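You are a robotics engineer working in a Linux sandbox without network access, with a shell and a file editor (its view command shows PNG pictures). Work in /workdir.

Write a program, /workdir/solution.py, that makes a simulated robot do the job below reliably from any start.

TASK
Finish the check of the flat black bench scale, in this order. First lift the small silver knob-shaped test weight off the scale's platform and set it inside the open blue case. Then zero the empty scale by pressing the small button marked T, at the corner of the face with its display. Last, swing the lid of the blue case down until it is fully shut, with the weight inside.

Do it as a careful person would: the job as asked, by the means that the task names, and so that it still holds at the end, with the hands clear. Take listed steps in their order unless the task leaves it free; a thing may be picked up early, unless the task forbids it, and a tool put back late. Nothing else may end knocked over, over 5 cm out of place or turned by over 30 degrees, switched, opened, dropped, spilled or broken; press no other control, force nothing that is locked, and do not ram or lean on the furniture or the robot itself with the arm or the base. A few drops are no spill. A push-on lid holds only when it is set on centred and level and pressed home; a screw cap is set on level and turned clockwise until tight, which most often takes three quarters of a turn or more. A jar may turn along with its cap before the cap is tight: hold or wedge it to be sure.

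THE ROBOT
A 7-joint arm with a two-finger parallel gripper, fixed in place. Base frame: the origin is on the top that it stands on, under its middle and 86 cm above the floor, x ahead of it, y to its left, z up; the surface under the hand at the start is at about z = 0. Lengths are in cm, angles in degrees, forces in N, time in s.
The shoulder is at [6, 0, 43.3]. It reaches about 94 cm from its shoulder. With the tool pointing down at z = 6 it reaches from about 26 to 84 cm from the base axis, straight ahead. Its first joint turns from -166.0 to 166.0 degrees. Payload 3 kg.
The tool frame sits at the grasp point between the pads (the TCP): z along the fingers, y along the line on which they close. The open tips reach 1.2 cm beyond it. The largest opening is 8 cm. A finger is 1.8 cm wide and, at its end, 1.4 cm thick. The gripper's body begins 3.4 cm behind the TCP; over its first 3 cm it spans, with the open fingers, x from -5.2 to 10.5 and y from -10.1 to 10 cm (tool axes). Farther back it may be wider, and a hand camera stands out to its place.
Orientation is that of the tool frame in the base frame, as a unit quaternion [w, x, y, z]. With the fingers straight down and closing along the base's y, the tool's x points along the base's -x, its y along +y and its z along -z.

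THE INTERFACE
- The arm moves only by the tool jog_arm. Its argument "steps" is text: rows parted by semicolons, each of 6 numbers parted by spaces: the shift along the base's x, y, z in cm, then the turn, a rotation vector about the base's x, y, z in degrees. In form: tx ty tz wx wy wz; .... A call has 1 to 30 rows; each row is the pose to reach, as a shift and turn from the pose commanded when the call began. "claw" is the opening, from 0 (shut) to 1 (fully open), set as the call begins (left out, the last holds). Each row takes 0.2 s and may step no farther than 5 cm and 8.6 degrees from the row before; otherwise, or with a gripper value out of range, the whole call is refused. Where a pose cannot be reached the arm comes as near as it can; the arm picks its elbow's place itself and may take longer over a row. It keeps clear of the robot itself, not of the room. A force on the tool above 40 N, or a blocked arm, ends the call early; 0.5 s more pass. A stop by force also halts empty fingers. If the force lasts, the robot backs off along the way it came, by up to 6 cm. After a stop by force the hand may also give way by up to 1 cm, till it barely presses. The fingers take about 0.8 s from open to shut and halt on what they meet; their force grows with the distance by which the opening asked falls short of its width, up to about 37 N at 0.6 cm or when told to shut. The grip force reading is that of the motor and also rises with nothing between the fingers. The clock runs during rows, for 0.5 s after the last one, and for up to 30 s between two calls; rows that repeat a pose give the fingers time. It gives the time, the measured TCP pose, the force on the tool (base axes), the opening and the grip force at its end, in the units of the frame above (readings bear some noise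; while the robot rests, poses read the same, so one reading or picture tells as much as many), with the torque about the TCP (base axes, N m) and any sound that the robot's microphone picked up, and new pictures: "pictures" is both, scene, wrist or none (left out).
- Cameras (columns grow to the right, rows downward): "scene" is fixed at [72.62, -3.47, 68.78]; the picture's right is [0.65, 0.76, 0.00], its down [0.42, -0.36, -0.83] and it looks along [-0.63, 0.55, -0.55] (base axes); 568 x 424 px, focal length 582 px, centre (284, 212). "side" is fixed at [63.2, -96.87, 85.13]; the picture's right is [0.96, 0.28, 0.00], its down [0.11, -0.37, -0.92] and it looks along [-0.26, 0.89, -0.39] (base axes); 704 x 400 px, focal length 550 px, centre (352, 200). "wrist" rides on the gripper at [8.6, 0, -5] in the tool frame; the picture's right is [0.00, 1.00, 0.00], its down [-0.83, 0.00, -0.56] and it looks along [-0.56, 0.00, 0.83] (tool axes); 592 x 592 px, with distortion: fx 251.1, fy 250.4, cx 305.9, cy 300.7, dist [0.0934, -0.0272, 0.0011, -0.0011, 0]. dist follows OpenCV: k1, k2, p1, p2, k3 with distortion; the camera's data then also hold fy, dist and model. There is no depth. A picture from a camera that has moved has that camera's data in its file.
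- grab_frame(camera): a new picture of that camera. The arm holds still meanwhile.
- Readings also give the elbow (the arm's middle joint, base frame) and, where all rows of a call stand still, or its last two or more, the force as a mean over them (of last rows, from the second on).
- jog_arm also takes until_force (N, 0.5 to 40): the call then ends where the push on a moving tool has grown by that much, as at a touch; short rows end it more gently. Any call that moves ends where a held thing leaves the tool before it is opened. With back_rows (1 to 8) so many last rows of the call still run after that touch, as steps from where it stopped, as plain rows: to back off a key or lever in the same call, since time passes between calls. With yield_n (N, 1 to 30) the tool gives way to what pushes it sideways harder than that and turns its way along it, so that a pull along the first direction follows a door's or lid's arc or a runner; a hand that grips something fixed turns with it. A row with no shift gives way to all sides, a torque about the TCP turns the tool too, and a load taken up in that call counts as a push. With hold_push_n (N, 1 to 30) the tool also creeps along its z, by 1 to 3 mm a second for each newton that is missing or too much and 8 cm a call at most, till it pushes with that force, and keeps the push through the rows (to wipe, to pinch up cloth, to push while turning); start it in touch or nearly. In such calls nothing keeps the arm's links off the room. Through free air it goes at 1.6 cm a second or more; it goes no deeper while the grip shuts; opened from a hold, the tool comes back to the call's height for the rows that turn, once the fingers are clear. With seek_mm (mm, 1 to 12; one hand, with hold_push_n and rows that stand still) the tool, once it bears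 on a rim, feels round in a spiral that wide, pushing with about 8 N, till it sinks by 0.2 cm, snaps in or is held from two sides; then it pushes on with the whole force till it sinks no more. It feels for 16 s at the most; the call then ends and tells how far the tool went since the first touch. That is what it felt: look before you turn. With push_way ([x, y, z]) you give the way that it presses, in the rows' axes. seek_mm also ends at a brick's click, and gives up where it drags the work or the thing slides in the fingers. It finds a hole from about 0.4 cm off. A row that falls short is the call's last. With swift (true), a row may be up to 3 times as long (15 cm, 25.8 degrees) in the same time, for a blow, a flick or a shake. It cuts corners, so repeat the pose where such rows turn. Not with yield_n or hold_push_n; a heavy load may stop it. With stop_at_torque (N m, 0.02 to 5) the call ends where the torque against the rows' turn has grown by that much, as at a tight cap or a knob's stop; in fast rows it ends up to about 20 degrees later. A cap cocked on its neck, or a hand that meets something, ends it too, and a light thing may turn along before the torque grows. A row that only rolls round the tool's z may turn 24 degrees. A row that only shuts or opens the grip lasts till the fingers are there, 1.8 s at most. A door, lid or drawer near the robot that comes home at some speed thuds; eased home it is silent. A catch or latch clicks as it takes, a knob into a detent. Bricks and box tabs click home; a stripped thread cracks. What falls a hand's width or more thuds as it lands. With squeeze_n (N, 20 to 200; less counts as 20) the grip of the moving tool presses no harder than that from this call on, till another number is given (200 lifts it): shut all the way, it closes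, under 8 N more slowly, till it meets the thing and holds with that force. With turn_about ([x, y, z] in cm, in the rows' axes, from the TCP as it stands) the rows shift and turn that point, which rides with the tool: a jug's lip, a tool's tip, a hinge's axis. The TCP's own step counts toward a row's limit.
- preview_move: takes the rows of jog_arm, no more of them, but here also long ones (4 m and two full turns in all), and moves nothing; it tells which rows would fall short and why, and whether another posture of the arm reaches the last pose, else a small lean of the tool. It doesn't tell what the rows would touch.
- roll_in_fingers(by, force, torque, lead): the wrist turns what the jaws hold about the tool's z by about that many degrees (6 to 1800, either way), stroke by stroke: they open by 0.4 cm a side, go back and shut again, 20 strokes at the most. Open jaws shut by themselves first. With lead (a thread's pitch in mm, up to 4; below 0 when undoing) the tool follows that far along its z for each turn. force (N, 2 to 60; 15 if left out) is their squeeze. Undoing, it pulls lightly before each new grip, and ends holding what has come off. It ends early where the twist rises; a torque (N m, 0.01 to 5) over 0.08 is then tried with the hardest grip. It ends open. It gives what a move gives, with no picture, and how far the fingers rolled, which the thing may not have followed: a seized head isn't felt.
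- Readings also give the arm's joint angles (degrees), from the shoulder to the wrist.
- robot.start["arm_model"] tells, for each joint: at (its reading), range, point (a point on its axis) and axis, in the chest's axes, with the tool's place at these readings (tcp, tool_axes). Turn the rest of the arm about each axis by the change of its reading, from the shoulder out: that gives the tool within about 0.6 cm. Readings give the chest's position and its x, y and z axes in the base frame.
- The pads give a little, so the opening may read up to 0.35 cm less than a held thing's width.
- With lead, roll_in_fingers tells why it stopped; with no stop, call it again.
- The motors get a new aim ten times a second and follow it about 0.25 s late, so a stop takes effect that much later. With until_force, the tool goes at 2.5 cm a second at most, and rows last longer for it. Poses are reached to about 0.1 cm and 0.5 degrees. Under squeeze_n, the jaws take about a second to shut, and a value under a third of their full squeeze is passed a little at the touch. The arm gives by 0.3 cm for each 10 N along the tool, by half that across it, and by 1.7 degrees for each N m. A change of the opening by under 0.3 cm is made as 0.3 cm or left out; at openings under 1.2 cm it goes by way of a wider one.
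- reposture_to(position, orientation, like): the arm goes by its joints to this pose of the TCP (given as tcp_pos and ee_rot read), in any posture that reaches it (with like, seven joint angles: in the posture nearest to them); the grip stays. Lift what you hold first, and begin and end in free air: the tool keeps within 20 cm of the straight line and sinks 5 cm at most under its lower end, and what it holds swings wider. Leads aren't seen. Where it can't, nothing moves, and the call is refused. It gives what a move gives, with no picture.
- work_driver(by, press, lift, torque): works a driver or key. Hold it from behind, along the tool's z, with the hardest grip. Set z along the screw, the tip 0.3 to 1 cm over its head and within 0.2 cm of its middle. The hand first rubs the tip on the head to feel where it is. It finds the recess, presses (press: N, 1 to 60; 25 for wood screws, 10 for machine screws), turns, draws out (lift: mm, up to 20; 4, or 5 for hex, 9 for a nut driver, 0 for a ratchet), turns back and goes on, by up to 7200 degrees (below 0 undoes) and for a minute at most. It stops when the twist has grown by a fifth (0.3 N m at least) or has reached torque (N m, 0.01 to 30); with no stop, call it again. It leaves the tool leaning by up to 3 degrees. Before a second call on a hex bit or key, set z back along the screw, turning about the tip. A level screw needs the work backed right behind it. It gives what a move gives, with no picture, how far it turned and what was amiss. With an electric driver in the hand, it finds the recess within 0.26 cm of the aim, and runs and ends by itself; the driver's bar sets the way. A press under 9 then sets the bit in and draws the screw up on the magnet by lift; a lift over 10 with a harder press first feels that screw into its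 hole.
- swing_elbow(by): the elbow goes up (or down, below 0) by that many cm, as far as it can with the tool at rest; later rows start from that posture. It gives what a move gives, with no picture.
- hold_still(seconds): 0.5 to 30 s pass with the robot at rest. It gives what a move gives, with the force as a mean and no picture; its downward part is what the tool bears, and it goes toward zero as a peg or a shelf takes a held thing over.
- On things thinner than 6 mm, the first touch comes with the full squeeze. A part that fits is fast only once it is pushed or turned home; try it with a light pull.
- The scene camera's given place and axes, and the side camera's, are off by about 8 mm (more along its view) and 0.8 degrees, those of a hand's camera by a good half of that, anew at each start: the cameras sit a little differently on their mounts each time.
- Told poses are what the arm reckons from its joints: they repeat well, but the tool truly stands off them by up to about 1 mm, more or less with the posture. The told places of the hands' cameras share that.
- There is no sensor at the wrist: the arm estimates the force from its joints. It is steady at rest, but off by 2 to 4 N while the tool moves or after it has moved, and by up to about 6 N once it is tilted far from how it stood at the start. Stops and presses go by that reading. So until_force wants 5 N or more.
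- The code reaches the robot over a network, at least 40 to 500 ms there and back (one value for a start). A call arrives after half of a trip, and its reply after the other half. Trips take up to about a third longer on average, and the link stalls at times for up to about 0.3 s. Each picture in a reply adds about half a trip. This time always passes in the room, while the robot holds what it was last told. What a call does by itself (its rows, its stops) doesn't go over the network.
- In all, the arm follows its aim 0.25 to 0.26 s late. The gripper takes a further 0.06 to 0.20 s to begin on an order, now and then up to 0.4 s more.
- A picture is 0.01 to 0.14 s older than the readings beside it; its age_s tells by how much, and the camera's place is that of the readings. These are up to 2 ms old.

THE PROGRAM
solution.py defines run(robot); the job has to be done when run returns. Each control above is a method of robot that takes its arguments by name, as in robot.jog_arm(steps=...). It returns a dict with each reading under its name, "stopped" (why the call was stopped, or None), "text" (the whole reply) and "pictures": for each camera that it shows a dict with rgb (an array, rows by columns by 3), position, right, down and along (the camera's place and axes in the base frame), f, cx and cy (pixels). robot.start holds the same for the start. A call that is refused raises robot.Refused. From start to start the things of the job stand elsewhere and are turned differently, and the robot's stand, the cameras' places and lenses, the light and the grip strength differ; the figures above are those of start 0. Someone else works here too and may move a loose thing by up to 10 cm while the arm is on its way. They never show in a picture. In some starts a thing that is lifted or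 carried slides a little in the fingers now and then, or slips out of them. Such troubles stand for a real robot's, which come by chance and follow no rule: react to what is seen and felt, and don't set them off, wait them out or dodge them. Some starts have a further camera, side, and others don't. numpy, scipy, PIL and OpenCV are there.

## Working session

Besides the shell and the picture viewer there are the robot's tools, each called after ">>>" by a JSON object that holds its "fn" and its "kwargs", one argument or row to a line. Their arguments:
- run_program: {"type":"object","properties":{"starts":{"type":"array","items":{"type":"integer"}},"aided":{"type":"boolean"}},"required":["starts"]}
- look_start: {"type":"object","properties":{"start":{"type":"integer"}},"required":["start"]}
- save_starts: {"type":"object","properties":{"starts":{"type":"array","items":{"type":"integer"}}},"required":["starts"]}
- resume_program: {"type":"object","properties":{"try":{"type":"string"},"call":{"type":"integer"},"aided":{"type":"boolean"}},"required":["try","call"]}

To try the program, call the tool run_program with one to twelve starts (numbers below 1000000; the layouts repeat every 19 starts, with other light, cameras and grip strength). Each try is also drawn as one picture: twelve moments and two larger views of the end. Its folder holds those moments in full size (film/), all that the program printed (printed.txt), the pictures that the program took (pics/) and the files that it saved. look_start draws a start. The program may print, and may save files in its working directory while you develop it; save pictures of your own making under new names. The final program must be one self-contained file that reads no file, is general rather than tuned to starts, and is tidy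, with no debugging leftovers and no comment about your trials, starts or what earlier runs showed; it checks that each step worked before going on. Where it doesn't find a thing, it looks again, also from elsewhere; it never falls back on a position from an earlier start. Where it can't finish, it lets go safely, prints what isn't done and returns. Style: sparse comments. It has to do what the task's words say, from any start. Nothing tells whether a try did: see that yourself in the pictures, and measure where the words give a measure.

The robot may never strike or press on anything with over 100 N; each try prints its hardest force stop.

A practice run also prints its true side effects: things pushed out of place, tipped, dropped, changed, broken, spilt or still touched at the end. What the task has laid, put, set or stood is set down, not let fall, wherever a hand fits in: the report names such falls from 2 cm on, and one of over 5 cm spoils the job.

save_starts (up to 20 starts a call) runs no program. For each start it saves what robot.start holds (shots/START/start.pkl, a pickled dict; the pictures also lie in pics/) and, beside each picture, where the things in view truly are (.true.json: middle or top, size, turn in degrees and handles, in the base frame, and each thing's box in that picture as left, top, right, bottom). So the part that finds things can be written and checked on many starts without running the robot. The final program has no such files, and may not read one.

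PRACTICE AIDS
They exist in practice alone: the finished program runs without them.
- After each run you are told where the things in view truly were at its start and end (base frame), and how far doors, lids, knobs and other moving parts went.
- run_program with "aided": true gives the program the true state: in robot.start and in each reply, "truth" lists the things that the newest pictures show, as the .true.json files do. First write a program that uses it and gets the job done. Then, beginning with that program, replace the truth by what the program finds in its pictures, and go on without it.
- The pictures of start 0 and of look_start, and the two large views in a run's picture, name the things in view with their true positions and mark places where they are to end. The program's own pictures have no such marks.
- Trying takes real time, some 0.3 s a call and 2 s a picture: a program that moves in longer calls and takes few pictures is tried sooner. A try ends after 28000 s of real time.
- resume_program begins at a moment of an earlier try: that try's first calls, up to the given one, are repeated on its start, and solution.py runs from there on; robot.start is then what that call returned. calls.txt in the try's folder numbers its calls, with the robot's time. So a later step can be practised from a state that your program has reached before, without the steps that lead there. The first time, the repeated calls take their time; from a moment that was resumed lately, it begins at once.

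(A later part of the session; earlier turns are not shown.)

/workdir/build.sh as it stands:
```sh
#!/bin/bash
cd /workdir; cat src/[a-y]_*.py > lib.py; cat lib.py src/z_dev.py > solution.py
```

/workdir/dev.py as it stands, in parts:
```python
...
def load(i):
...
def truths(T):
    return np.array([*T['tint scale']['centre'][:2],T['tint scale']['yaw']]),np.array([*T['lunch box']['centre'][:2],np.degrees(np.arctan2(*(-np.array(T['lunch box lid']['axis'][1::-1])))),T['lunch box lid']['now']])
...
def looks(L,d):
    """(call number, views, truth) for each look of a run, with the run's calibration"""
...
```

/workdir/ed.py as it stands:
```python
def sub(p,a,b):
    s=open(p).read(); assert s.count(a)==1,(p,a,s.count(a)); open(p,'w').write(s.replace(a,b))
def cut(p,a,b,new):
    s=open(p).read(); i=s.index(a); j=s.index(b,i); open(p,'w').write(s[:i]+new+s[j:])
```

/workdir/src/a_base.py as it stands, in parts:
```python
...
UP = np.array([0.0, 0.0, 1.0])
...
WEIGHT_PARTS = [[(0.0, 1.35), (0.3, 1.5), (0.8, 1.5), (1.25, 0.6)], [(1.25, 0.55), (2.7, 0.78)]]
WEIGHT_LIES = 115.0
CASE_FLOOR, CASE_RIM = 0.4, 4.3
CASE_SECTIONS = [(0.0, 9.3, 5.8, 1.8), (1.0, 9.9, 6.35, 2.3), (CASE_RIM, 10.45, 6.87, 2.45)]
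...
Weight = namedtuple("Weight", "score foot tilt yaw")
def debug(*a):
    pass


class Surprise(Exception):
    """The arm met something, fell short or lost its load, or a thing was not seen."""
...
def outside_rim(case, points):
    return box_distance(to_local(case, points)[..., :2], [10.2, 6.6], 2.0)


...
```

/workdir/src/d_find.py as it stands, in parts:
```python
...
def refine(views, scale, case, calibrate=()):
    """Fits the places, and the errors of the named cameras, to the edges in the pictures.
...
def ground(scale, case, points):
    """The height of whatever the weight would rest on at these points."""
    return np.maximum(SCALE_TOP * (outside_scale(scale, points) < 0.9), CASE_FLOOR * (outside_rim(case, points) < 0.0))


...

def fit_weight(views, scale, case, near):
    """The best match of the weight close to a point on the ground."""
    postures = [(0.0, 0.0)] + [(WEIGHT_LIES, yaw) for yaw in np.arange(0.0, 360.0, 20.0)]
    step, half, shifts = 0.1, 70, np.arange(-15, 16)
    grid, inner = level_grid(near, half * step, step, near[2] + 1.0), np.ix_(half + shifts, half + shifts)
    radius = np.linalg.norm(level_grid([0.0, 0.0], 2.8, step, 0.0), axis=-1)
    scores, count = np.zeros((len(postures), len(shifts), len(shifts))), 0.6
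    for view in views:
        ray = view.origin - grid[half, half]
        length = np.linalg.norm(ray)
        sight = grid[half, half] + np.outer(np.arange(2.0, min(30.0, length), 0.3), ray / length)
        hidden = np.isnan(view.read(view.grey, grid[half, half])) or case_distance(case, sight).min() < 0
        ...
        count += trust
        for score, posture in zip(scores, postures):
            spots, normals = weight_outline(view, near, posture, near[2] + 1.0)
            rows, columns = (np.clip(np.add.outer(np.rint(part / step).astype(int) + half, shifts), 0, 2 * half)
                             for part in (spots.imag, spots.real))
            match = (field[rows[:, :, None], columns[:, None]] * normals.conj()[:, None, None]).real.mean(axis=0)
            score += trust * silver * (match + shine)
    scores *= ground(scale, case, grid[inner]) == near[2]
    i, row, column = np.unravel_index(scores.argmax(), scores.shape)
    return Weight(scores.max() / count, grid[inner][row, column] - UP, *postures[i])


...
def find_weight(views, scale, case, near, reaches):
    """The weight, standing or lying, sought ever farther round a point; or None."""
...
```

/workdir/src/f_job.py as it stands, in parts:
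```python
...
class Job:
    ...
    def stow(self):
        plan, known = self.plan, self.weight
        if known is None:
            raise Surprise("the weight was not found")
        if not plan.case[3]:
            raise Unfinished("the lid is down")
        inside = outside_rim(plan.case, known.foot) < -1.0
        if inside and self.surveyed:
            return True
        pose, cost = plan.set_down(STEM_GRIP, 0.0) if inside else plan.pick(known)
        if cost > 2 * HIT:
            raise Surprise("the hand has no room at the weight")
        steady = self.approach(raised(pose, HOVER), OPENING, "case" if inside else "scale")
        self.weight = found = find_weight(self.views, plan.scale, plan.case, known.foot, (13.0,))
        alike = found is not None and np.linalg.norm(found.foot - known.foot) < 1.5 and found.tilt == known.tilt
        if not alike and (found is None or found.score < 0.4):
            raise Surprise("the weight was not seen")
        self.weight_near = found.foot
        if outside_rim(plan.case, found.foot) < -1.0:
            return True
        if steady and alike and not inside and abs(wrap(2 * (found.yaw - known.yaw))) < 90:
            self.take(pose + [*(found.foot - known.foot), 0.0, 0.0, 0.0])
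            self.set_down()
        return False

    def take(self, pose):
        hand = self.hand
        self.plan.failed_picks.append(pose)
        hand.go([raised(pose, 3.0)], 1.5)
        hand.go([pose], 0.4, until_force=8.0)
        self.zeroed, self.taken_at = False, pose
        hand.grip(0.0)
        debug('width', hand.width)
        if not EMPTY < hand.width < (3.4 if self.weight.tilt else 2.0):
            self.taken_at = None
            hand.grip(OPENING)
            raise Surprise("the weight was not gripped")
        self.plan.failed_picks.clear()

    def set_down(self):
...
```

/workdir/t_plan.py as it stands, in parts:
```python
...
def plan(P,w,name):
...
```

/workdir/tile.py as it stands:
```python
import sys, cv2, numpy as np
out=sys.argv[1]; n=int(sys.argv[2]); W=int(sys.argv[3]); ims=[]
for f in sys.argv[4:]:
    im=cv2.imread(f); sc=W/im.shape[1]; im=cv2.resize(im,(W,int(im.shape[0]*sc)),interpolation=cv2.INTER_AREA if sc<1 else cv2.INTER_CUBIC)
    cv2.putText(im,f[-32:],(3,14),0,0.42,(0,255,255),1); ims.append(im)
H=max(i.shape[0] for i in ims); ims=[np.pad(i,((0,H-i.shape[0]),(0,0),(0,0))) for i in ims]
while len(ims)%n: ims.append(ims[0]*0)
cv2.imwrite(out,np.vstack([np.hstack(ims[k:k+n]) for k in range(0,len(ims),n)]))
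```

>>> {"fn": "run_program", "kwargs": {
  "starts": [114,115,116,117,118,119,120,121,122,123,124,125]
}}

```text
start 114: the program ran to its end; ended at 152 s after 65 calls; force stops 0; side effects: none; picture: runs/020_start114/film.png
truly, at the start (base frame, cm): cabinet knob middle [7.8, 45.7, 3.2], turned 87.0 degrees; lunch box top [33.4, 58.3, 0.4], turned 97.0 degrees; tint scale tare button middle [25.4, 38.0, 1.9], slid to -0.0 (shut 0.0, open 0.2); lunch box lid middle [22.3, 56.9, 11.0], turned to 105.0 degrees (shut 0.0, open 105.0); electrical tape roll middle [28.3, 28.3, 1.0], turned -135.0 degrees
truly, at the end (base frame, cm): tint scale tare button middle [25.4, 38.0, 1.9], slid to -0.0 (shut 0.0, open 0.2); lunch box lid middle [33.7, 58.3, 6.7], turned to -0.0 degrees (shut 0.0, open 105.0); tint scale middle [15.4, 40.2, 0.9], turned 45.0 degrees; lunch box middle [33.4, 58.3, 2.2], turned 97.0 degrees; electrical tape roll middle [28.3, 28.3, 1.0], turned -135.0 degrees
truly, parts that move: tint scale tare button slides from 0 (shut) to 2 (open) mm: -0 at the start, -0 to 1.5 on the way, -0 at the end; lunch box lid turns from 0 (shut) to 105 (open) degrees: 105 at the start, -0 to 105 on the way, -0 at the end

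start 115: the program ran to its end; ended at 147 s after 68 calls; force stops 0; side effects: none; picture: runs/020_start115/film.png
truly, at the start (base frame, cm): cabinet knob middle [9.6, 37.3, 3.2], turned 162.0 degrees; lunch box top [31.0, 52.9, 0.4], turned -48.0 degrees; tint scale tare button middle [28.9, 34.5, 1.9], slid to -0.0 (shut 0.0, open 0.2); lunch box lid middle [39.3, 60.4, 11.0], turned to 105.0 degrees (shut 0.0, open 105.0); electrical tape roll middle [31.8, 24.8, 1.0], turned -135.0 degrees
truly, at the end (base frame, cm): tint scale tare button middle [28.9, 34.5, 1.9], slid to -0.0 (shut 0.0, open 0.2); lunch box lid middle [30.4, 52.5, 6.7], turned to -0.0 degrees (shut 0.0, open 105.0); tint scale middle [19.0, 36.7, 0.9], turned 45.0 degrees; lunch box middle [30.6, 52.7, 2.2], turned -48.0 degrees; electrical tape roll middle [31.8, 24.8, 1.0], turned -135.0 degrees
truly, parts that move: tint scale tare button slides from 0 (shut) to 2 (open) mm: -0 at the start, -0 to 1.7 on the way, -0 at the end; lunch box lid turns from 0 (shut) to 105 (open) degrees: 105 at the start, -0 to 105 on the way, -0 at the end

start 116: the program ran to its end; ended at 128 s after 59 calls; force stops 0; side effects: none; picture: runs/020_start116/film.png
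truly, at the start (base frame, cm): cabinet knob middle [19.8, 31.4, 3.2], turned -51.0 degrees; lunch box top [39.5, 47.9, 0.4], turned 47.0 degrees; tint scale tare button middle [25.4, 30.9, 1.9], slid to -0.0 (shut 0.0, open 0.2); lunch box lid middle [31.4, 55.6, 11.0], turned to 105.0 degrees (shut 0.0, open 105.0); tint scale middle [15.4, 33.1, 0.9], turned 45.0 degrees; lunch box middle [39.5, 47.9, 2.2], turned 47.0 degrees; electrical tape roll middle [28.3, 21.2, 1.0], turned -135.0 degrees
truly, at the end (base frame, cm): tint scale tare button middle [25.4, 30.9, 1.9], slid to -0.0 (shut 0.0, open 0.2); lunch box lid middle [39.7, 47.7, 6.7], turned to -0.0 degrees (shut 0.0, open 105.0); tint scale middle [15.4, 33.1, 0.9], turned 45.0 degrees; lunch box middle [39.5, 47.9, 2.2], turned 47.0 degrees; electrical tape roll middle [28.3, 21.2, 1.0], turned -135.0 degrees
truly, parts that move: tint scale tare button slides from 0 (shut) to 2 (open) mm: -0 at the start, -0 to 1.4 on the way, -0 at the end; lunch box lid turns from 0 (shut) to 105 (open) degrees: 105 at the start, -0 to 105 on the way, -0 at the end

start 117: the program ran to its end; ended at 191 s after 66 calls; force stops 0; side effects: none; picture: runs/020_start117/film.png
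truly, at the start (base frame, cm): cabinet knob middle [22.2, 40.3, 3.2], turned -44.0 degrees; lunch box top [37.7, 55.1, 0.4], turned 115.0 degrees; tint scale tare button middle [25.4, 38.0, 1.9], slid to -0.0 (shut 0.0, open 0.2); lunch box lid middle [27.6, 50.3, 11.0], turned to 105.0 degrees (shut 0.0, open 105.0)
truly, at the end (base frame, cm): tint scale tare button middle [25.4, 38.0, 1.9], slid to -0.0 (shut 0.0, open 0.2); lunch box lid middle [37.9, 55.2, 6.7], turned to -0.0 degrees (shut 0.0, open 105.0); tint scale middle [15.4, 40.2, 0.9], turned 45.0 degrees; lunch box middle [37.7, 55.1, 2.2], turned 115.0 degrees; electrical tape roll middle [28.3, 28.3, 1.0], turned -135.0 degrees
truly, parts that move: tint scale tare button slides from 0 (shut) to 2 (open) mm: -0 at the start, -0 to 1.6 on the way, -0 at the end; lunch box lid turns from 0 (shut) to 105 (open) degrees: 105 at the start, -0 to 105 on the way, -0 at the end

start 118: the program ran to its end; ended at 133 s after 60 calls; force stops 0; side effects: none; picture: runs/020_start118/film.png
truly, at the start (base frame, cm): cabinet knob middle [20.4, 44.9, 3.2], turned 10.0 degrees; tint scale tare button middle [25.4, 38.0, 1.9], slid to -0.0 (shut 0.0, open 0.2); lunch box lid middle [39.1, 59.7, 11.0], turned to 105.0 degrees (shut 0.0, open 105.0); electrical tape roll middle [28.3, 28.3, 1.0], turned -135.0 degrees
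truly, at the end (base frame, cm): tint scale tare button middle [25.4, 38.0, 1.9], slid to -0.0 (shut 0.0, open 0.2); lunch box lid middle [28.2, 63.0, 6.7], turned to -0.0 degrees (shut 0.0, open 105.0); tint scale middle [15.4, 40.2, 0.9], turned 45.0 degrees; lunch box middle [28.4, 62.9, 2.2], turned -107.0 degrees; electrical tape roll middle [28.3, 28.3, 1.0], turned -135.0 degrees
truly, parts that move: tint scale tare button slides from 0 (shut) to 2 (open) mm: -0 at the start, -0 to 1.7 on the way, -0 at the end; lunch box lid turns from 0 (shut) to 105 (open) degrees: 105 at the start, -0 to 105 on the way, -0 at the end

start 119: the program ran to its end; ended at 169 s after 63 calls; force stops 0; side effects: none; picture: runs/020_start119/film.png
truly, at the start (base frame, cm): cabinet knob middle [23.3, 33.5, 3.2], turned 131.0 degrees; lunch box top [35.7, 53.1, 0.4], turned 176.0 degrees; tint scale tare button middle [28.9, 34.5, 1.9], slid to -0.0 (shut 0.0, open 0.2); lunch box lid middle [34.8, 42.0, 11.0], turned to 105.0 degrees (shut 0.0, open 105.0); tint scale middle [19.0, 36.7, 0.9], turned 45.0 degrees
truly, at the end (base frame, cm): tint scale tare button middle [28.9, 34.5, 1.9], slid to -0.0 (shut 0.0, open 0.2); lunch box lid middle [35.7, 53.4, 6.7], turned to -0.0 degrees (shut 0.0, open 105.0); tint scale middle [19.0, 36.7, 0.9], turned 45.0 degrees; lunch box middle [35.7, 53.1, 2.2], turned 175.0 degrees; electrical tape roll middle [31.8, 24.8, 1.0], turned -135.0 degrees
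truly, parts that move: tint scale tare button slides from 0 (shut) to 2 (open) mm: -0 at the start, -0 to 1.7 on the way, -0 at the end; lunch box lid turns from 0 (shut) to 105 (open) degrees: 105 at the start, -0 to 105 on the way, -0 at the end

start 120: the program ran to its end; ended at 88 s after 42 calls; force stops 0; side effects: none; picture: runs/020_start120/film.png
truly, at the start (base frame, cm): cabinet knob middle [14.4, 36.5, 3.2], turned 53.0 degrees; lunch box top [39.4, 53.1, 0.4], turned 135.0 degrees; tint scale tare button middle [25.4, 38.0, 1.9], slid to -0.0 (shut 0.0, open 0.2); lunch box lid middle [31.5, 45.2, 11.0], turned to 105.0 degrees (shut 0.0, open 105.0); tint scale middle [15.4, 40.2, 0.9], turned 45.0 degrees
truly, at the end (base frame, cm): cabinet knob middle [14.4, 36.5, 3.2], turned 53.0 degrees; lunch box top [39.4, 53.1, 0.4], turned 135.0 degrees; tint scale tare button middle [25.4, 38.0, 1.9], slid to -0.0 (shut 0.0, open 0.2); lunch box lid middle [31.5, 45.2, 11.0], turned to 105.0 degrees (shut 0.0, open 105.0); tint scale middle [15.4, 40.2, 0.9], turned 45.0 degrees; lunch box middle [39.4, 53.1, 2.2], turned 135.0 degrees; electrical tape roll middle [28.3, 28.3, 1.0], turned -135.0 degrees
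truly, parts that move: tint scale tare button slides from 0 (shut) to 2 (open) mm: -0 at the start, -0 to -0 on the way, -0 at the end; lunch box lid turns from 0 (shut) to 105 (open) degrees: 105 at the start, 105 to 105 on the way, 105 at the end
Not done (it could not be confirmed): set the weight in the case, zero the scale, shut the lid

start 121: the program ran to its end; ended at 168 s after 70 calls; force stops 0; side effects: none; picture: runs/020_start121/film.png
truly, at the start (base frame, cm): cabinet knob middle [28.0, 20.7, 3.2], turned 35.0 degrees; lunch box top [57.7, 23.1, 0.4], turned -97.0 degrees; tint scale tare button middle [39.8, 3.9, 1.9], slid to -0.0 (shut 0.0, open 0.2); lunch box lid middle [68.8, 21.7, 11.0], turned to 105.0 degrees (shut 0.0, open 105.0); tint scale middle [34.3, 12.5, 0.9], turned 0.0 degrees
truly, at the end (base frame, cm): tint scale tare button middle [39.8, 3.9, 1.9], slid to -0.0 (shut 0.0, open 0.2); lunch box lid middle [57.0, 23.3, 6.7], turned to -0.0 degrees (shut 0.0, open 105.0); tint scale middle [34.3, 12.5, 0.9], turned 0.0 degrees; lunch box middle [57.2, 23.3, 2.2], turned -103.0 degrees; electrical tape roll middle [35.0, -5.0, 1.0], turned 180.0 degrees
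truly, parts that move: tint scale tare button slides from 0 (shut) to 2 (open) mm: -0 at the start, -0 to 1.5 on the way, -0 at the end; lunch box lid turns from 0 (shut) to 105 (open) degrees: 105 at the start, -0 to 105 on the way, -0 at the end

start 122: the program ran to its end; ended at 132 s after 58 calls; force stops 0; side effects: none; picture: runs/020_start122/film.png
truly, at the start (base frame, cm): cabinet knob middle [25.8, 35.1, 3.2], turned 149.0 degrees; lunch box top [34.2, 54.7, 0.4], turned 6.0 degrees; tint scale tare button middle [28.9, 34.5, 1.9], slid to -0.0 (shut 0.0, open 0.2); lunch box lid middle [33.0, 65.9, 11.0], turned to 105.0 degrees (shut 0.0, open 105.0)
truly, at the end (base frame, cm): tint scale tare button middle [28.9, 34.5, 1.9], slid to -0.0 (shut 0.0, open 0.2); lunch box lid middle [34.3, 54.5, 6.7], turned to -0.0 degrees (shut 0.0, open 105.0); tint scale middle [19.0, 36.6, 0.9], turned 45.0 degrees; lunch box middle [34.3, 54.8, 2.2], turned 6.0 degrees; electrical tape roll middle [31.8, 24.7, 1.0], turned -135.0 degrees
truly, parts that move: tint scale tare button slides from 0 (shut) to 2 (open) mm: -0 at the start, -0 to 1.6 on the way, -0 at the end; lunch box lid turns from 0 (shut) to 105 (open) degrees: 105 at the start, -0 to 105 on the way, -0 at the end

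start 123: the program ran to its end; ended at 147 s after 71 calls; force stops 0; side effects: none; picture: runs/020_start123/film.png
truly, at the start (base frame, cm): cabinet knob middle [8.6, 37.3, 3.2], turned -66.0 degrees; lunch box top [43.7, 48.4, 0.4], turned -40.0 degrees; tint scale tare button middle [25.4, 38.0, 1.9], slid to -0.0 (shut 0.0, open 0.2); lunch box lid middle [50.8, 57.0, 11.0], turned to 105.0 degrees (shut 0.0, open 105.0); tint scale middle [15.4, 40.2, 0.9], turned 45.0 degrees; electrical tape roll middle [28.3, 28.3, 1.0], turned -135.0 degrees
truly, at the end (base frame, cm): tint scale tare button middle [25.4, 38.0, 1.9], slid to -0.0 (shut 0.0, open 0.2); lunch box lid middle [43.3, 47.7, 6.7], turned to -0.0 degrees (shut 0.0, open 105.0); tint scale middle [15.4, 40.2, 0.9], turned 45.0 degrees; electrical tape roll middle [28.3, 28.3, 1.0], turned -135.0 degrees; lunch box middle [43.4, 47.9, 2.2], turned -37.0 degrees
truly, parts that move: tint scale tare button slides from 0 (shut) to 2 (open) mm: -0 at the start, -0 to 1.6 on the way, -0 at the end; lunch box lid turns from 0 (shut) to 105 (open) degrees: 105 at the start, -0 to 105 on the way, -0 at the end

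start 124: the program ran to its end; ended at 119 s after 60 calls; force stops 0; side effects: none; picture: runs/020_start124/film.png
truly, at the start (base frame, cm): cabinet knob middle [16.7, 44.6, 3.2], turned -9.0 degrees; lunch box top [37.5, 47.5, 0.4], turned -66.0 degrees; tint scale tare button middle [28.9, 34.5, 1.9], slid to -0.0 (shut 0.0, open 0.2); lunch box lid middle [47.8, 52.0, 11.0], turned to 105.0 degrees (shut 0.0, open 105.0); electrical tape roll middle [31.8, 24.8, 1.0], turned -135.0 degrees
truly, at the end (base frame, cm): tint scale tare button middle [28.9, 34.5, 1.9], slid to -0.0 (shut 0.0, open 0.2); lunch box lid middle [37.2, 47.4, 6.7], turned to -0.0 degrees (shut 0.0, open 105.0); tint scale middle [19.0, 36.7, 0.9], turned 45.0 degrees; lunch box middle [37.5, 47.5, 2.2], turned -67.0 degrees; electrical tape roll middle [31.8, 24.8, 1.0], turned -135.0 degrees
truly, parts that move: tint scale tare button slides from 0 (shut) to 2 (open) mm: -0 at the start, -0 to 1.6 on the way, -0 at the end; lunch box lid turns from 0 (shut) to 105 (open) degrees: 105 at the start, -0 to 105 on the way, -0 at the end

start 125: the program ran to its end; ended at 160 s after 64 calls; force stops 0; side effects: none; picture: runs/020_start125/film.png
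truly, at the start (base frame, cm): cabinet knob middle [11.4, 40.0, 3.2], turned -28.0 degrees; lunch box top [46.0, 43.2, 0.4], turned 146.0 degrees; tint scale tare button middle [25.4, 38.0, 1.9], slid to -0.0 (shut 0.0, open 0.2); lunch box lid middle [39.7, 34.0, 11.0], turned to 105.0 degrees (shut 0.0, open 105.0); tint scale middle [15.4, 40.2, 0.9], turned 45.0 degrees; electrical tape roll middle [28.3, 28.3, 1.0], turned -135.0 degrees; lunch box middle [46.0, 43.2, 2.2], turned 146.0 degrees
truly, at the end (base frame, cm): tint scale tare button middle [25.4, 38.0, 1.9], slid to -0.0 (shut 0.0, open 0.2); lunch box lid middle [46.2, 43.5, 6.7], turned to -0.0 degrees (shut 0.0, open 105.0); tint scale middle [15.4, 40.2, 0.9], turned 45.0 degrees; electrical tape roll middle [28.3, 28.3, 1.0], turned -135.0 degrees; lunch box middle [46.1, 43.3, 2.2], turned 146.0 degrees
truly, parts that move: tint scale tare button slides from 0 (shut) to 2 (open) mm: -0 at the start, -0 to 1.5 on the way, -0 at the end; lunch box lid turns from 0 (shut) to 105 (open) degrees: 105 at the start, -0 to 105 on the way, -0 at the end
```

```bash
cd /workdir && cut -c1-170 runs/020_start120/calls.txt | head -50; ls runs/020_start120/pics | grep png | tr '\n' ' '
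```

```text
1 8.4 s reposture_to
2 9.8 s reposture_to
3 11.0 s reposture_to
4 11.9 s jog_arm
5 12.9 s jog_arm
6 15.6 s jog_arm
7 16.7 s jog_arm
8 19.4 s jog_arm
9 20.4 s jog_arm
10 20.7 s grab_frame
11 38.3 s jog_arm
12 39.4 s jog_arm
13 39.7 s grab_frame
14 43.3 s jog_arm
15 44.4 s jog_arm
16 44.7 s grab_frame
17 48.4 s jog_arm
18 49.5 s jog_arm
19 49.8 s grab_frame
20 53.3 s jog_arm
21 54.3 s jog_arm
22 54.7 s grab_frame
23 57.9 s jog_arm
24 59.0 s jog_arm
25 59.3 s grab_frame
26 62.6 s jog_arm
27 63.6 s jog_arm
28 64.0 s grab_frame
29 67.2 s jog_arm
30 68.2 s jog_arm
31 68.5 s grab_frame
32 71.8 s jog_arm
33 72.8 s jog_arm
34 73.2 s grab_frame
35 76.3 s jog_arm
36 77.4 s jog_arm
37 77.7 s grab_frame
38 80.9 s jog_arm
39 82.0 s jog_arm
40 82.3 s grab_frame
41 85.5 s jog_arm
42 87.8 s jog_arm
000_scene.png 000_side.png 000_wrist.png 006_scene.png 006_wrist.png 008_scene.png 008_wrist.png 010_scene.png 010_wrist.png 011_side.png 014_scene.png 014_wrist.png 015_side.png 017_scene.png 017_wrist.png 018_side.png 020_scene.png 020_wrist.png 021_side.png 023_scene.png 023_wrist.png 024_side.png 026_scene.png 026_wrist.png 027_side.png 029_scene.png 029_wrist.png 030_side.png 032_scene.png 032_wrist.png 033_side.png 035_scene.png 035_wrist.png 036_side.png 038_scene.png 038_wrist.png 039_side.png 041_scene.png 041_wrist.png 042_side.png 
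```

View /workdir/runs/020_start120/film.png

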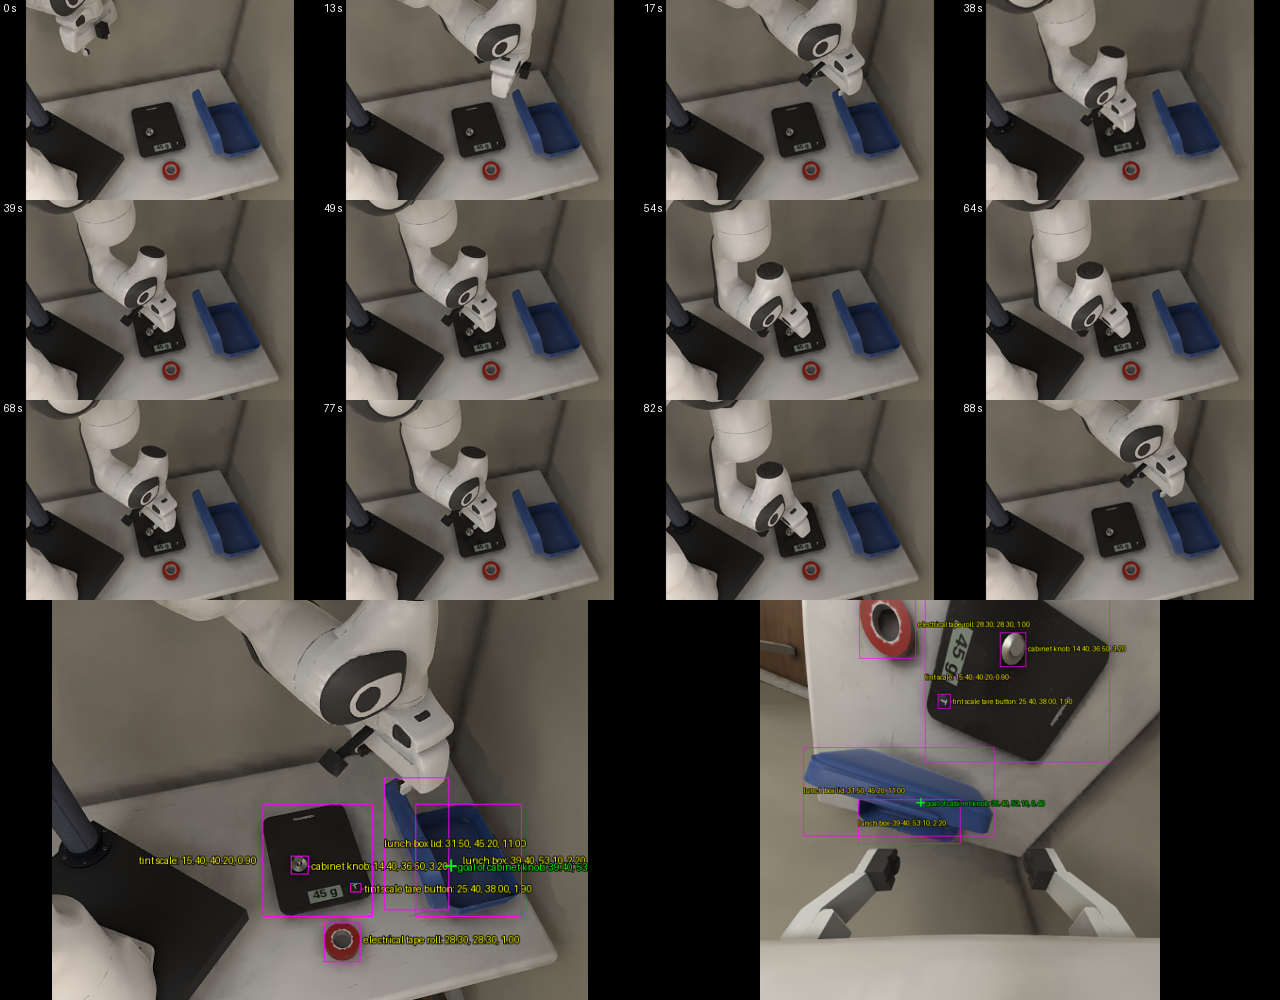

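```bash
cd /workdir && cp solution.py v/final_v1.py && ./build.sh
```

```text
(no output)
```

>>> {"fn": "run_program", "kwargs": {
  "starts": [120],
  "aided": true
}}

```text
start 120: the program ran to its end; ended at 92 s after 42 calls; force stops 0; side effects: none; picture: runs/021_start120/film.png
truly, at the start (base frame, cm): cabinet knob middle [14.4, 36.5, 3.2], turned 53.0 degrees; lunch box top [39.4, 53.1, 0.4], turned 135.0 degrees; tint scale tare button middle [25.4, 38.0, 1.9], slid to -0.0 (shut 0.0, open 0.2); lunch box lid middle [31.5, 45.2, 11.0], turned to 105.0 degrees (shut 0.0, open 105.0); tint scale middle [15.4, 40.2, 0.9], turned 45.0 degrees
truly, at the end (base frame, cm): cabinet knob middle [14.4, 36.5, 3.2], turned 53.0 degrees; lunch box top [39.4, 53.1, 0.4], turned 135.0 degrees; tint scale tare button middle [25.4, 38.0, 1.9], slid to -0.0 (shut 0.0, open 0.2); lunch box lid middle [31.5, 45.2, 11.0], turned to 105.0 degrees (shut 0.0, open 105.0); tint scale middle [15.4, 40.2, 0.9], turned 45.0 degrees; lunch box middle [39.4, 53.1, 2.2], turned 135.0 degrees; electrical tape roll middle [28.3, 28.3, 1.0], turned -135.0 degrees
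truly, parts that move: tint scale tare button slides from 0 (shut) to 2 (open) mm: -0 at the start, -0 to -0 on the way, -0 at the end; lunch box lid turns from 0 (shut) to 105 (open) degrees: 105 at the start, 105 to 105 on the way, 105 at the end
Not done (it could not be confirmed): set the weight in the case, zero the scale, shut the lid
```

```bash
cd /workdir && grep -v '^  #' runs/021_start120/debug.txt | grep -v '^route' | cut -c1-260 | head -40; python tile.py v/t.png 3 620 runs/021_start120/pics/014_{wrist,scene}.png runs/021_start120/pics/015_side.png runs/021_start120/pics/017_{wrist,scene}.png runs/021_start120/pics/018_side.png
```

```text
      TRUE cabinet knob ([14.4, 36.5, 3.2], None, 0, 53.0)
      TRUE lunch box ([39.4, 53.1, 0.4], None, None, 135.0)
      TRUE lunch box lid ([34.4, 48.1, 4.5], 105.0, None, None)
      TRUE tint scale ([15.4, 40.2, 0.9], None, 0, 45.0)
identify [14.82 40.29 45.28] [ 39.02  53.18 135.31 105.24] {'scale': 0.96, 'display': 0.93, 'case': 0.92} {'scene': [0.15, 0.49, -0.96, -0.4, 1.31, -0.36], 'wrist': [0.11, -0.1, -1.46, 0.18, -0.5, -0.1], 'side': [0.05, 0.42, 0.14, -0.06, -0.03, -0.17]}
      TRUE electrical tape roll ([28.3, 28.3, 1.0], None, 0, -135.0)
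identify [15.36 40.23 44.96] [ 39.57  53.06 135.16 105.2 ] {'scale': 0.92, 'display': 0.97, 'case': 0.97} {'scene': [0.31, 1.06, -1.12, -0.58, 1.14, -0.47], 'wrist': [0.12, 0.42, -1.13, 0.21, -0.4, -0.25], 'side': [0.11, 0.56, -0.03, -0.08, -0.23, -0.21]}
edges [(array([0.71, 0.71, 0.  ]), np.float64(74.90445691632398), True), (array([-0.71,  0.71,  0.  ]), np.float64(42.56473123235168), True), (array([ 0.71, -0.71,  0.  ]), np.float64(11.435268767648312), False)]
weight (0.96, [14.4, 36.4, 1.8], 0.0, 0.0) (0.21, [27.0, 38.3, 1.8], 0.0, 0.0) (0.2, [5.4, 40.5, 1.8], 115.0, 140.0)
pick [14.36 36.43  4.25 75.    0.    8.  ] place (array([40.49, 53.98,  2.85,  9.16,  0.  ,  8.  ]), np.float64(2.5210880396602144)) 3.99
case [ 39.6   53.03 135.11 105.2 ] [0.84, 0.4]
scale [15.45 40.29 44.68] [0.91]
weight (0.61, [14.5, 35.9, 1.8], 115.0, 80.0) (0.25, [5.5, 39.8, 1.8], 115.0, 100.0) (0.2, [17.2, 28.6, 1.8], 0.0, 0.0)
pick [14.46 35.93  3.35 75.    0.   -8.  ] place (array([ 39.6 ,  53.03,   1.95, 189.11,   0.  ,  -8.  ]), np.float64(5.8676087090328855)) 8.07
case [ 39.6   53.05 135.11 105.2 ] [0.86, 0.45]
scale [15.44 40.24 44.67] [0.87]
weight (0.63, [14.6, 36.6, 1.8], 0.0, 0.0) (0.18, [17.0, 28.4, 1.8], 0.0, 0.0) (0.17, [3.0, 39.2, 0.0], 0.0, 0.0)
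pick [14.56 36.63  4.25 75.    0.    8.  ] place (array([40.51, 53.97,  2.85,  9.11,  0.  ,  8.  ]), np.float64(2.5296012661683873)) 4.00
case [ 39.6   53.04 135.14 105.2 ] [0.85, 0.4]
scale [15.46 40.29 44.66] [0.91]
weight (0.64, [14.5, 35.9, 1.8], 115.0, 80.0) (0.24, [5.5, 39.9, 1.8], 115.0, 100.0) (0.19, [2.8, 39.3, 0.0], 0.0, 0.0)
pick [14.46 35.93  3.35 75.    0.   -8.  ] place (array([ 39.6 ,  53.04,   1.95, 189.14,   0.  ,  -8.  ]), np.float64(5.868790630956689)) 8.07
case [ 39.6   53.05 135.07 105.2 ] [0.86, 0.45]
scale [15.42 40.24 44.81] [0.87]
weight (0.63, [14.6, 36.6, 1.8], 0.0, 0.0) (0.18, [17.0, 28.4, 1.8], 0.0, 0.0) (0.17, [3.3, 38.4, 0.0], 115.0, 120.0)
pick [14.56 36.63  4.25 75.    0.    8.  ] place (array([40.52, 53.97,  2.85,  9.07,  0.  ,  8.  ]), np.float64(2.533237265097461)) 4.00
case [ 39.6   53.03 135.12 105.2 ] [0.85, 0.4]
scale [15.44 40.29 44.72] [0.92]
weight (0.62, [14.5, 35.9, 1.8], 115.0, 80.0) (0.25, [5.5, 39.9, 1.8], 115.0, 100.0) (0.19, [3.3, 38.3, 0.0], 115.0, 120.0)
pick [14.46 35.93  3.35 75.    0.   -8.  ] place (array([ 39.6 ,  53.03,   1.95, 189.12,   0.  ,  -8.  ]), np.float64(5.869411682531834)) 8.07
case [ 39.6   53.04 135.09 105.2 ] [0.86, 0.44]
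scale [15.42 40.25 44.78] [0.87]
weight (0.63, [14.6, 36.6, 1.8], 0.0, 0.0) (0.19, [17.0, 28.4, 1.8], 0.0, 0.0) (0.17, [3.3, 38.4, 0.0], 115.0, 120.0)
pick [14.56 36.63  4.25 75.    0.    8.  ] place (array([40.51, 53.96,  2.85,  9.09,  0.  ,  8.  ]), np.float64(2.5291103435982247)) 4.00
case [ 39.6   53.04 135.15 105.2 ] [0.85, 0.41]
scale [15.45 40.3  44.63] [0.91]
weight (0.63, [14.5, 35.9, 1.8], 115.0, 80.0) (0.21, [5.3, 40.1, 1.8], 115.0, 100.0) (0.18, [17.0, 28.6, 1.8], 0.0, 0.0)
pick [14.46 35.93  3.35 75.    0.   -8.  ] place (array([ 39.6 ,  53.04,   1.95, 189.15,   0.  ,  -8.  ]), np.float64(5.871307519871004)) 8.07
case [ 39.6   53.04 135.12 105.2 ] [0.86, 0.45]
scale [15.42 40.26 44.72] [0.87]
```

View /workdir/v/t.png

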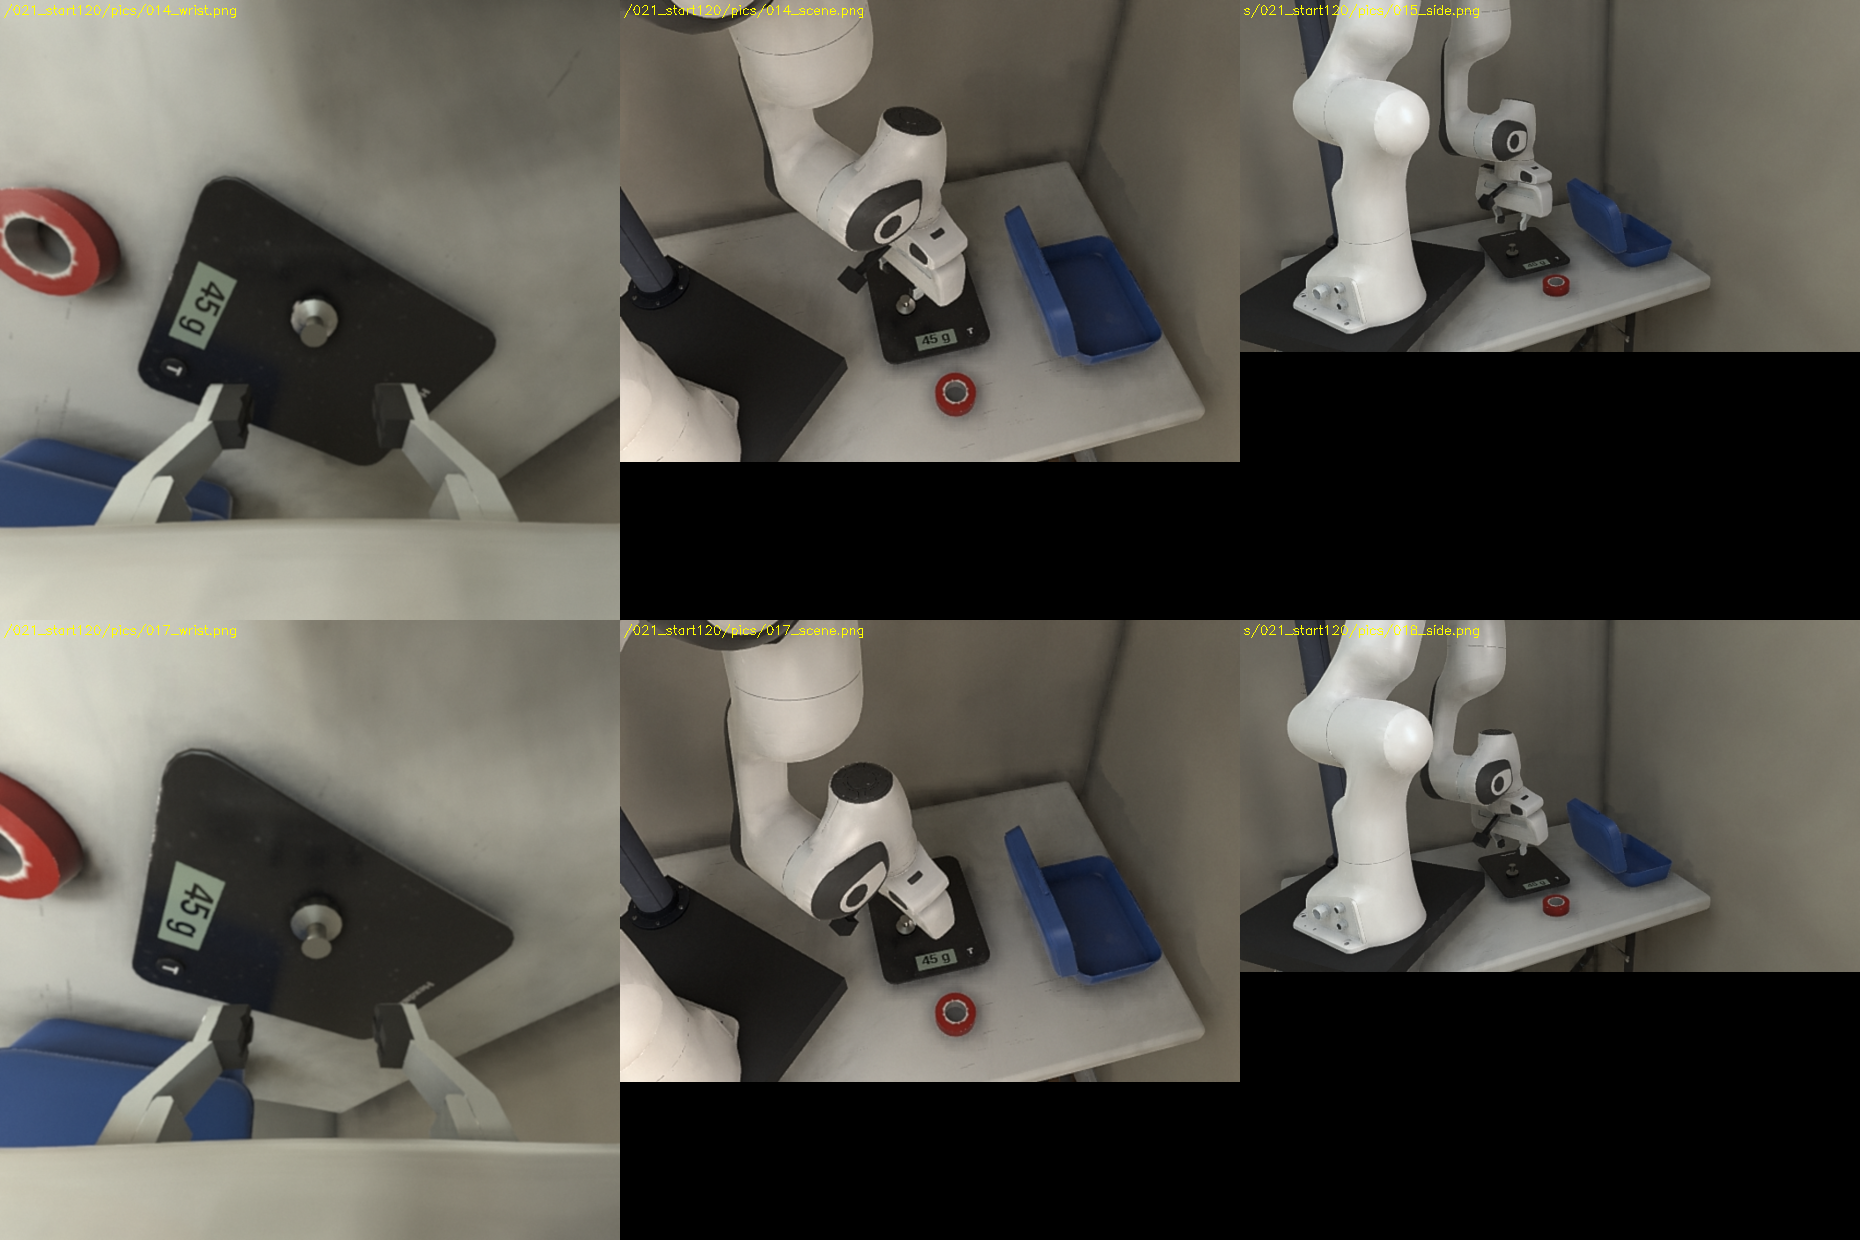

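```bash
cd /workdir && export OMP_NUM_THREADS=1 OPENBLAS_NUM_THREADS=1 && python - <<'E'
from ed import *
F='src/d_find.py'; A='src/a_base.py'
sub(F,'''def fit_weight(views, scale, case, near):
    """The best match of the weight close to a point on the ground."""
    postures = [(0.0, 0.0)] + [(WEIGHT_LIES, yaw) for yaw in np.arange(0.0, 360.0, 20.0)]
''','''def fit_weight(views, scale, case, near, postures=WEIGHT_POSTURES):
    """The best match of the weight close to a point on the ground."""
''')
sub(A,'WEIGHT_LIES = 115.0\n','WEIGHT_POSTURES = [(0.0, 0.0)] + [(115.0, yaw) for yaw in np.arange(0.0, 360.0, 20.0)]\n')
E
./build.sh; cat > t_post.py <<'E'
from dev import *; import lib as L, sys
def one(V,T):
    ts,tc=truths(T); k=T['cabinet knob']; c=np.array(k['centre']); ts,tc,_=L.refine(V,ts,tc)
    near=np.r_[c[:2],L.ground(ts,tc,c)]
    a=L.fit_weight(V,ts,tc,near,L.WEIGHT_POSTURES[:1]); b=L.fit_weight(V,ts,tc,near,L.WEIGHT_POSTURES[1:])
    return 't%d st %.2f (%.1f) ly %.2f'%(k['tilt'],a.score,np.linalg.norm((a.foot-c)[:2]),b.score), a.score/b.score, k['tilt'], np.linalg.norm((a.foot-c)[:2])
for d in sys.argv[1:]:
    try: K=looks(L,d)
    except Exception as e: continue
    i=1; out=[]
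    log=pickle.load(open(d+'/log.pkl','rb'))
    hi=[log[n][2]['tcp_pos'][2]>25 for n,_,_ in K]
    while i<len(K)-3:
        if hi[i] and hi[i+1] and hi[i+2] and 'cabinet knob' in K[i+2][2] and K[i+2][2]['lunch box lid']['now']>100:
            try: s=one(sum([V for _,V,_ in K[i:i+3]],[]),K[i+2][2]); h=one(K[i+3][1],K[i+2][2])
            except KeyError: i+=3; continue
            print(d[5:],'S',s[0],'r %.2f'%s[1],'| H',h[0],'r %.2f'%h[1],flush=True); i+=3
        else: i+=1
E
(python t_post.py runs/006_* runs/007_* runs/008_* runs/021_* > v/p1.txt &  python t_post.py runs/011_* runs/018_* runs/019_* > v/p2.txt; wait); cat v/p1.txt v/p2.txt > v/p.txt; wc -l v/p.txt; echo standing, worst survey; grep 'S t[01] ' v/p.txt | sort -k10 -n | head -8; echo worst hover; grep 'S t[01] ' v/p.txt | awk '{print $NF, $0}' | sort -n | head -8;  echo lying; grep -v 'S t[01] ' v/p.txt
```

```text
100 v/p.txt
standing, worst survey
011_start66 S t0 st 0.62 (0.3) ly 0.62 r 1.00 | H t0 st 0.00 (2.1) ly 0.00 r nan
011_start66 S t0 st 0.61 (0.2) ly 0.60 r 1.02 | H t0 st 0.65 (0.1) ly 0.55 r 1.19
007_start19 S t0 st 0.55 (0.0) ly 0.53 r 1.03 | H t0 st 0.44 (0.2) ly 0.43 r 1.02
011_start63 S t0 st 0.33 (0.1) ly 0.31 r 1.04 | H t0 st 0.34 (0.1) ly 0.34 r 1.00
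018_start85 S t0 st 0.67 (0.2) ly 0.62 r 1.07 | H t0 st 0.60 (0.0) ly 0.52 r 1.15
007_start19 S t0 st 0.56 (0.0) ly 0.51 r 1.10 | H t0 st 0.47 (0.0) ly 0.45 r 1.04
007_start19 S t0 st 0.57 (0.0) ly 0.51 r 1.11 | H t0 st 0.33 (0.1) ly 0.32 r 1.05
011_start57 S t0 st 0.60 (0.2) ly 0.54 r 1.11 | H t0 st 0.50 (0.1) ly 0.43 r 1.16
worst hover
nan 011_start62 S t0 st 0.85 (0.2) ly 0.70 r 1.22 | H t0 st 0.00 (2.1) ly 0.00 r nan
nan 011_start66 S t0 st 0.62 (0.3) ly 0.62 r 1.00 | H t0 st 0.00 (2.1) ly 0.00 r nan
nan 011_start68 S t0 st 0.80 (0.3) ly 0.66 r 1.21 | H t0 st 0.00 (2.1) ly 0.00 r nan
nan 011_start68 S t0 st 0.85 (0.2) ly 0.67 r 1.26 | H t0 st 0.00 (2.1) ly 0.00 r nan
0.62 007_start17 S t0 st 0.81 (0.2) ly 0.49 r 1.66 | H t0 st 0.03 (1.1) ly 0.04 r 0.62
0.74 007_start18 S t0 st 0.86 (0.1) ly 0.58 r 1.48 | H t0 st 0.05 (0.9) ly 0.07 r 0.74
0.77 007_start21 S t0 st 0.95 (0.1) ly 0.73 r 1.31 | H t0 st 0.07 (1.9) ly 0.09 r 0.77
0.80 007_start16 S t0 st 0.78 (0.1) ly 0.59 r 1.31 | H t0 st 0.08 (1.8) ly 0.10 r 0.80
lying
011_start60 S t115 st 0.24 (1.1) ly 0.35 r 0.70 | H t115 st 0.27 (0.3) ly 0.29 r 0.91
011_start60 S t115 st 0.24 (0.4) ly 0.35 r 0.68 | H t115 st 0.27 (0.4) ly 0.31 r 0.87
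011_start60 S t115 st 0.26 (0.9) ly 0.39 r 0.67 | H t115 st 0.28 (0.4) ly 0.31 r 0.91
011_start60 S t115 st 0.26 (1.1) ly 0.37 r 0.69 | H t115 st 0.28 (0.3) ly 0.30 r 0.94
011_start60 S t115 st 0.25 (1.2) ly 0.35 r 0.70 | H t115 st 0.28 (0.3) ly 0.31 r 0.89
011_start60 S t115 st 0.27 (0.5) ly 0.36 r 0.74 | H t115 st 0.29 (0.4) ly 0.31 r 0.92
011_start60 S t115 st 0.25 (1.1) ly 0.38 r 0.66 | H t115 st 0.29 (0.3) ly 0.31 r 0.96
011_start60 S t115 st 0.26 (0.3) ly 0.37 r 0.69 | H t115 st 0.30 (0.3) ly 0.31 r 0.95
011_start60 S t115 st 0.25 (0.7) ly 0.37 r 0.66 | H t115 st 0.28 (0.1) ly 0.31 r 0.92
011_start61 S t115 st 0.25 (0.8) ly 0.39 r 0.66 | H t115 st 0.32 (0.7) ly 0.42 r 0.77
011_start61 S t115 st 0.24 (1.2) ly 0.43 r 0.56 | H t115 st 0.26 (0.2) ly 0.32 r 0.81
019_start97 S t115 st 0.25 (0.7) ly 0.39 r 0.63 | H t115 st 0.34 (0.6) ly 0.47 r 0.71
019_start98 S t115 st 0.25 (0.4) ly 0.29 r 0.89 | H t115 st 0.22 (0.2) ly 0.29 r 0.78
019_start98 S t115 st 0.24 (0.4) ly 0.29 r 0.84 | H t115 st 0.22 (0.1) ly 0.28 r 0.79
019_start98 S t115 st 0.25 (0.2) ly 0.30 r 0.82 | H t115 st 0.24 (0.4) ly 0.28 r 0.85/workdir/t_post.py:6: RuntimeWarning: invalid value encountered in scalar divide
  return 't%d st %.2f (%.1f) ly %.2f'%(k['tilt'],a.score,np.linalg.norm((a.foot-c)[:2]),b.score), a.score/b.score, k['tilt'], np.linalg.norm((a.foot-c)[:2])
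```

```bash
cd /workdir && python - <<'E'
from ed import *
F='src/d_find.py'; J='src/f_job.py'
sub(F,'''    i, row, column = np.unravel_index(scores.argmax(), scores.shape)
    return Weight(scores.max() / count, grid[inner][row, column] - UP, *postures[i])
''','''    odds = np.array([0.94 if tilt else 1.0 for tilt, _ in postures])[:, None, None]
    i, row, column = np.unravel_index((odds * scores).argmax(), scores.shape)
    return Weight(scores[i, row, column] / count, grid[inner][row, column] - UP, *postures[i])
''')
cut(J,'''        self.weight = found = find_weight(self.views''','''    def take(self''','''        found = find_weight(self.views, plan.scale, plan.case, known.foot, (13.0,))
        stayed = found is not None and np.linalg.norm(found.foot - known.foot) < 1.5
        if stayed or (found is not None and found.score > 0.4):
            self.weight_near = found.foot
            if outside_rim(plan.case, found.foot) < -1.0:
                self.weight = found
                return True
        if inside or not stayed:
            raise Surprise("the weight was not where it had been")
        if steady:
            # One picture can hardly tell a standing weight from a lying one, so the survey's posture is kept.
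            found = fit_weight(self.views, plan.scale, plan.case, known.foot, [(known.tilt, known.yaw)])
            debug('refit', found)
            self.take(pose + [*(found.foot - known.foot), 0.0, 0.0, 0.0])
            self.set_down()
        return False

''')
E
./build.sh; sed -n '/    def stow/,/    def take/p' src/f_job.py
```

```text
    def stow(self):
        plan, known = self.plan, self.weight
        if known is None:
            raise Surprise("the weight was not found")
        if not plan.case[3]:
            raise Unfinished("the lid is down")
        inside = outside_rim(plan.case, known.foot) < -1.0
        if inside and self.surveyed:
            return True
        pose, cost = plan.set_down(STEM_GRIP, 0.0) if inside else plan.pick(known)
        if cost > 2 * HIT:
            raise Surprise("the hand has no room at the weight")
        steady = self.approach(raised(pose, HOVER), OPENING, "case" if inside else "scale")
        found = find_weight(self.views, plan.scale, plan.case, known.foot, (13.0,))
        stayed = found is not None and np.linalg.norm(found.foot - known.foot) < 1.5
        if stayed or (found is not None and found.score > 0.4):
            self.weight_near = found.foot
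            if outside_rim(plan.case, found.foot) < -1.0:
                self.weight = found
                return True
        if inside or not stayed:
            raise Surprise("the weight was not where it had been")
        if steady:
            # One picture can hardly tell a standing weight from a lying one, so the survey's posture is kept.
            found = fit_weight(self.views, plan.scale, plan.case, known.foot, [(known.tilt, known.yaw)])
            debug('refit', found)
            self.take(pose + [*(found.foot - known.foot), 0.0, 0.0, 0.0])
            self.set_down()
        return False

    def take(self, pose):
```

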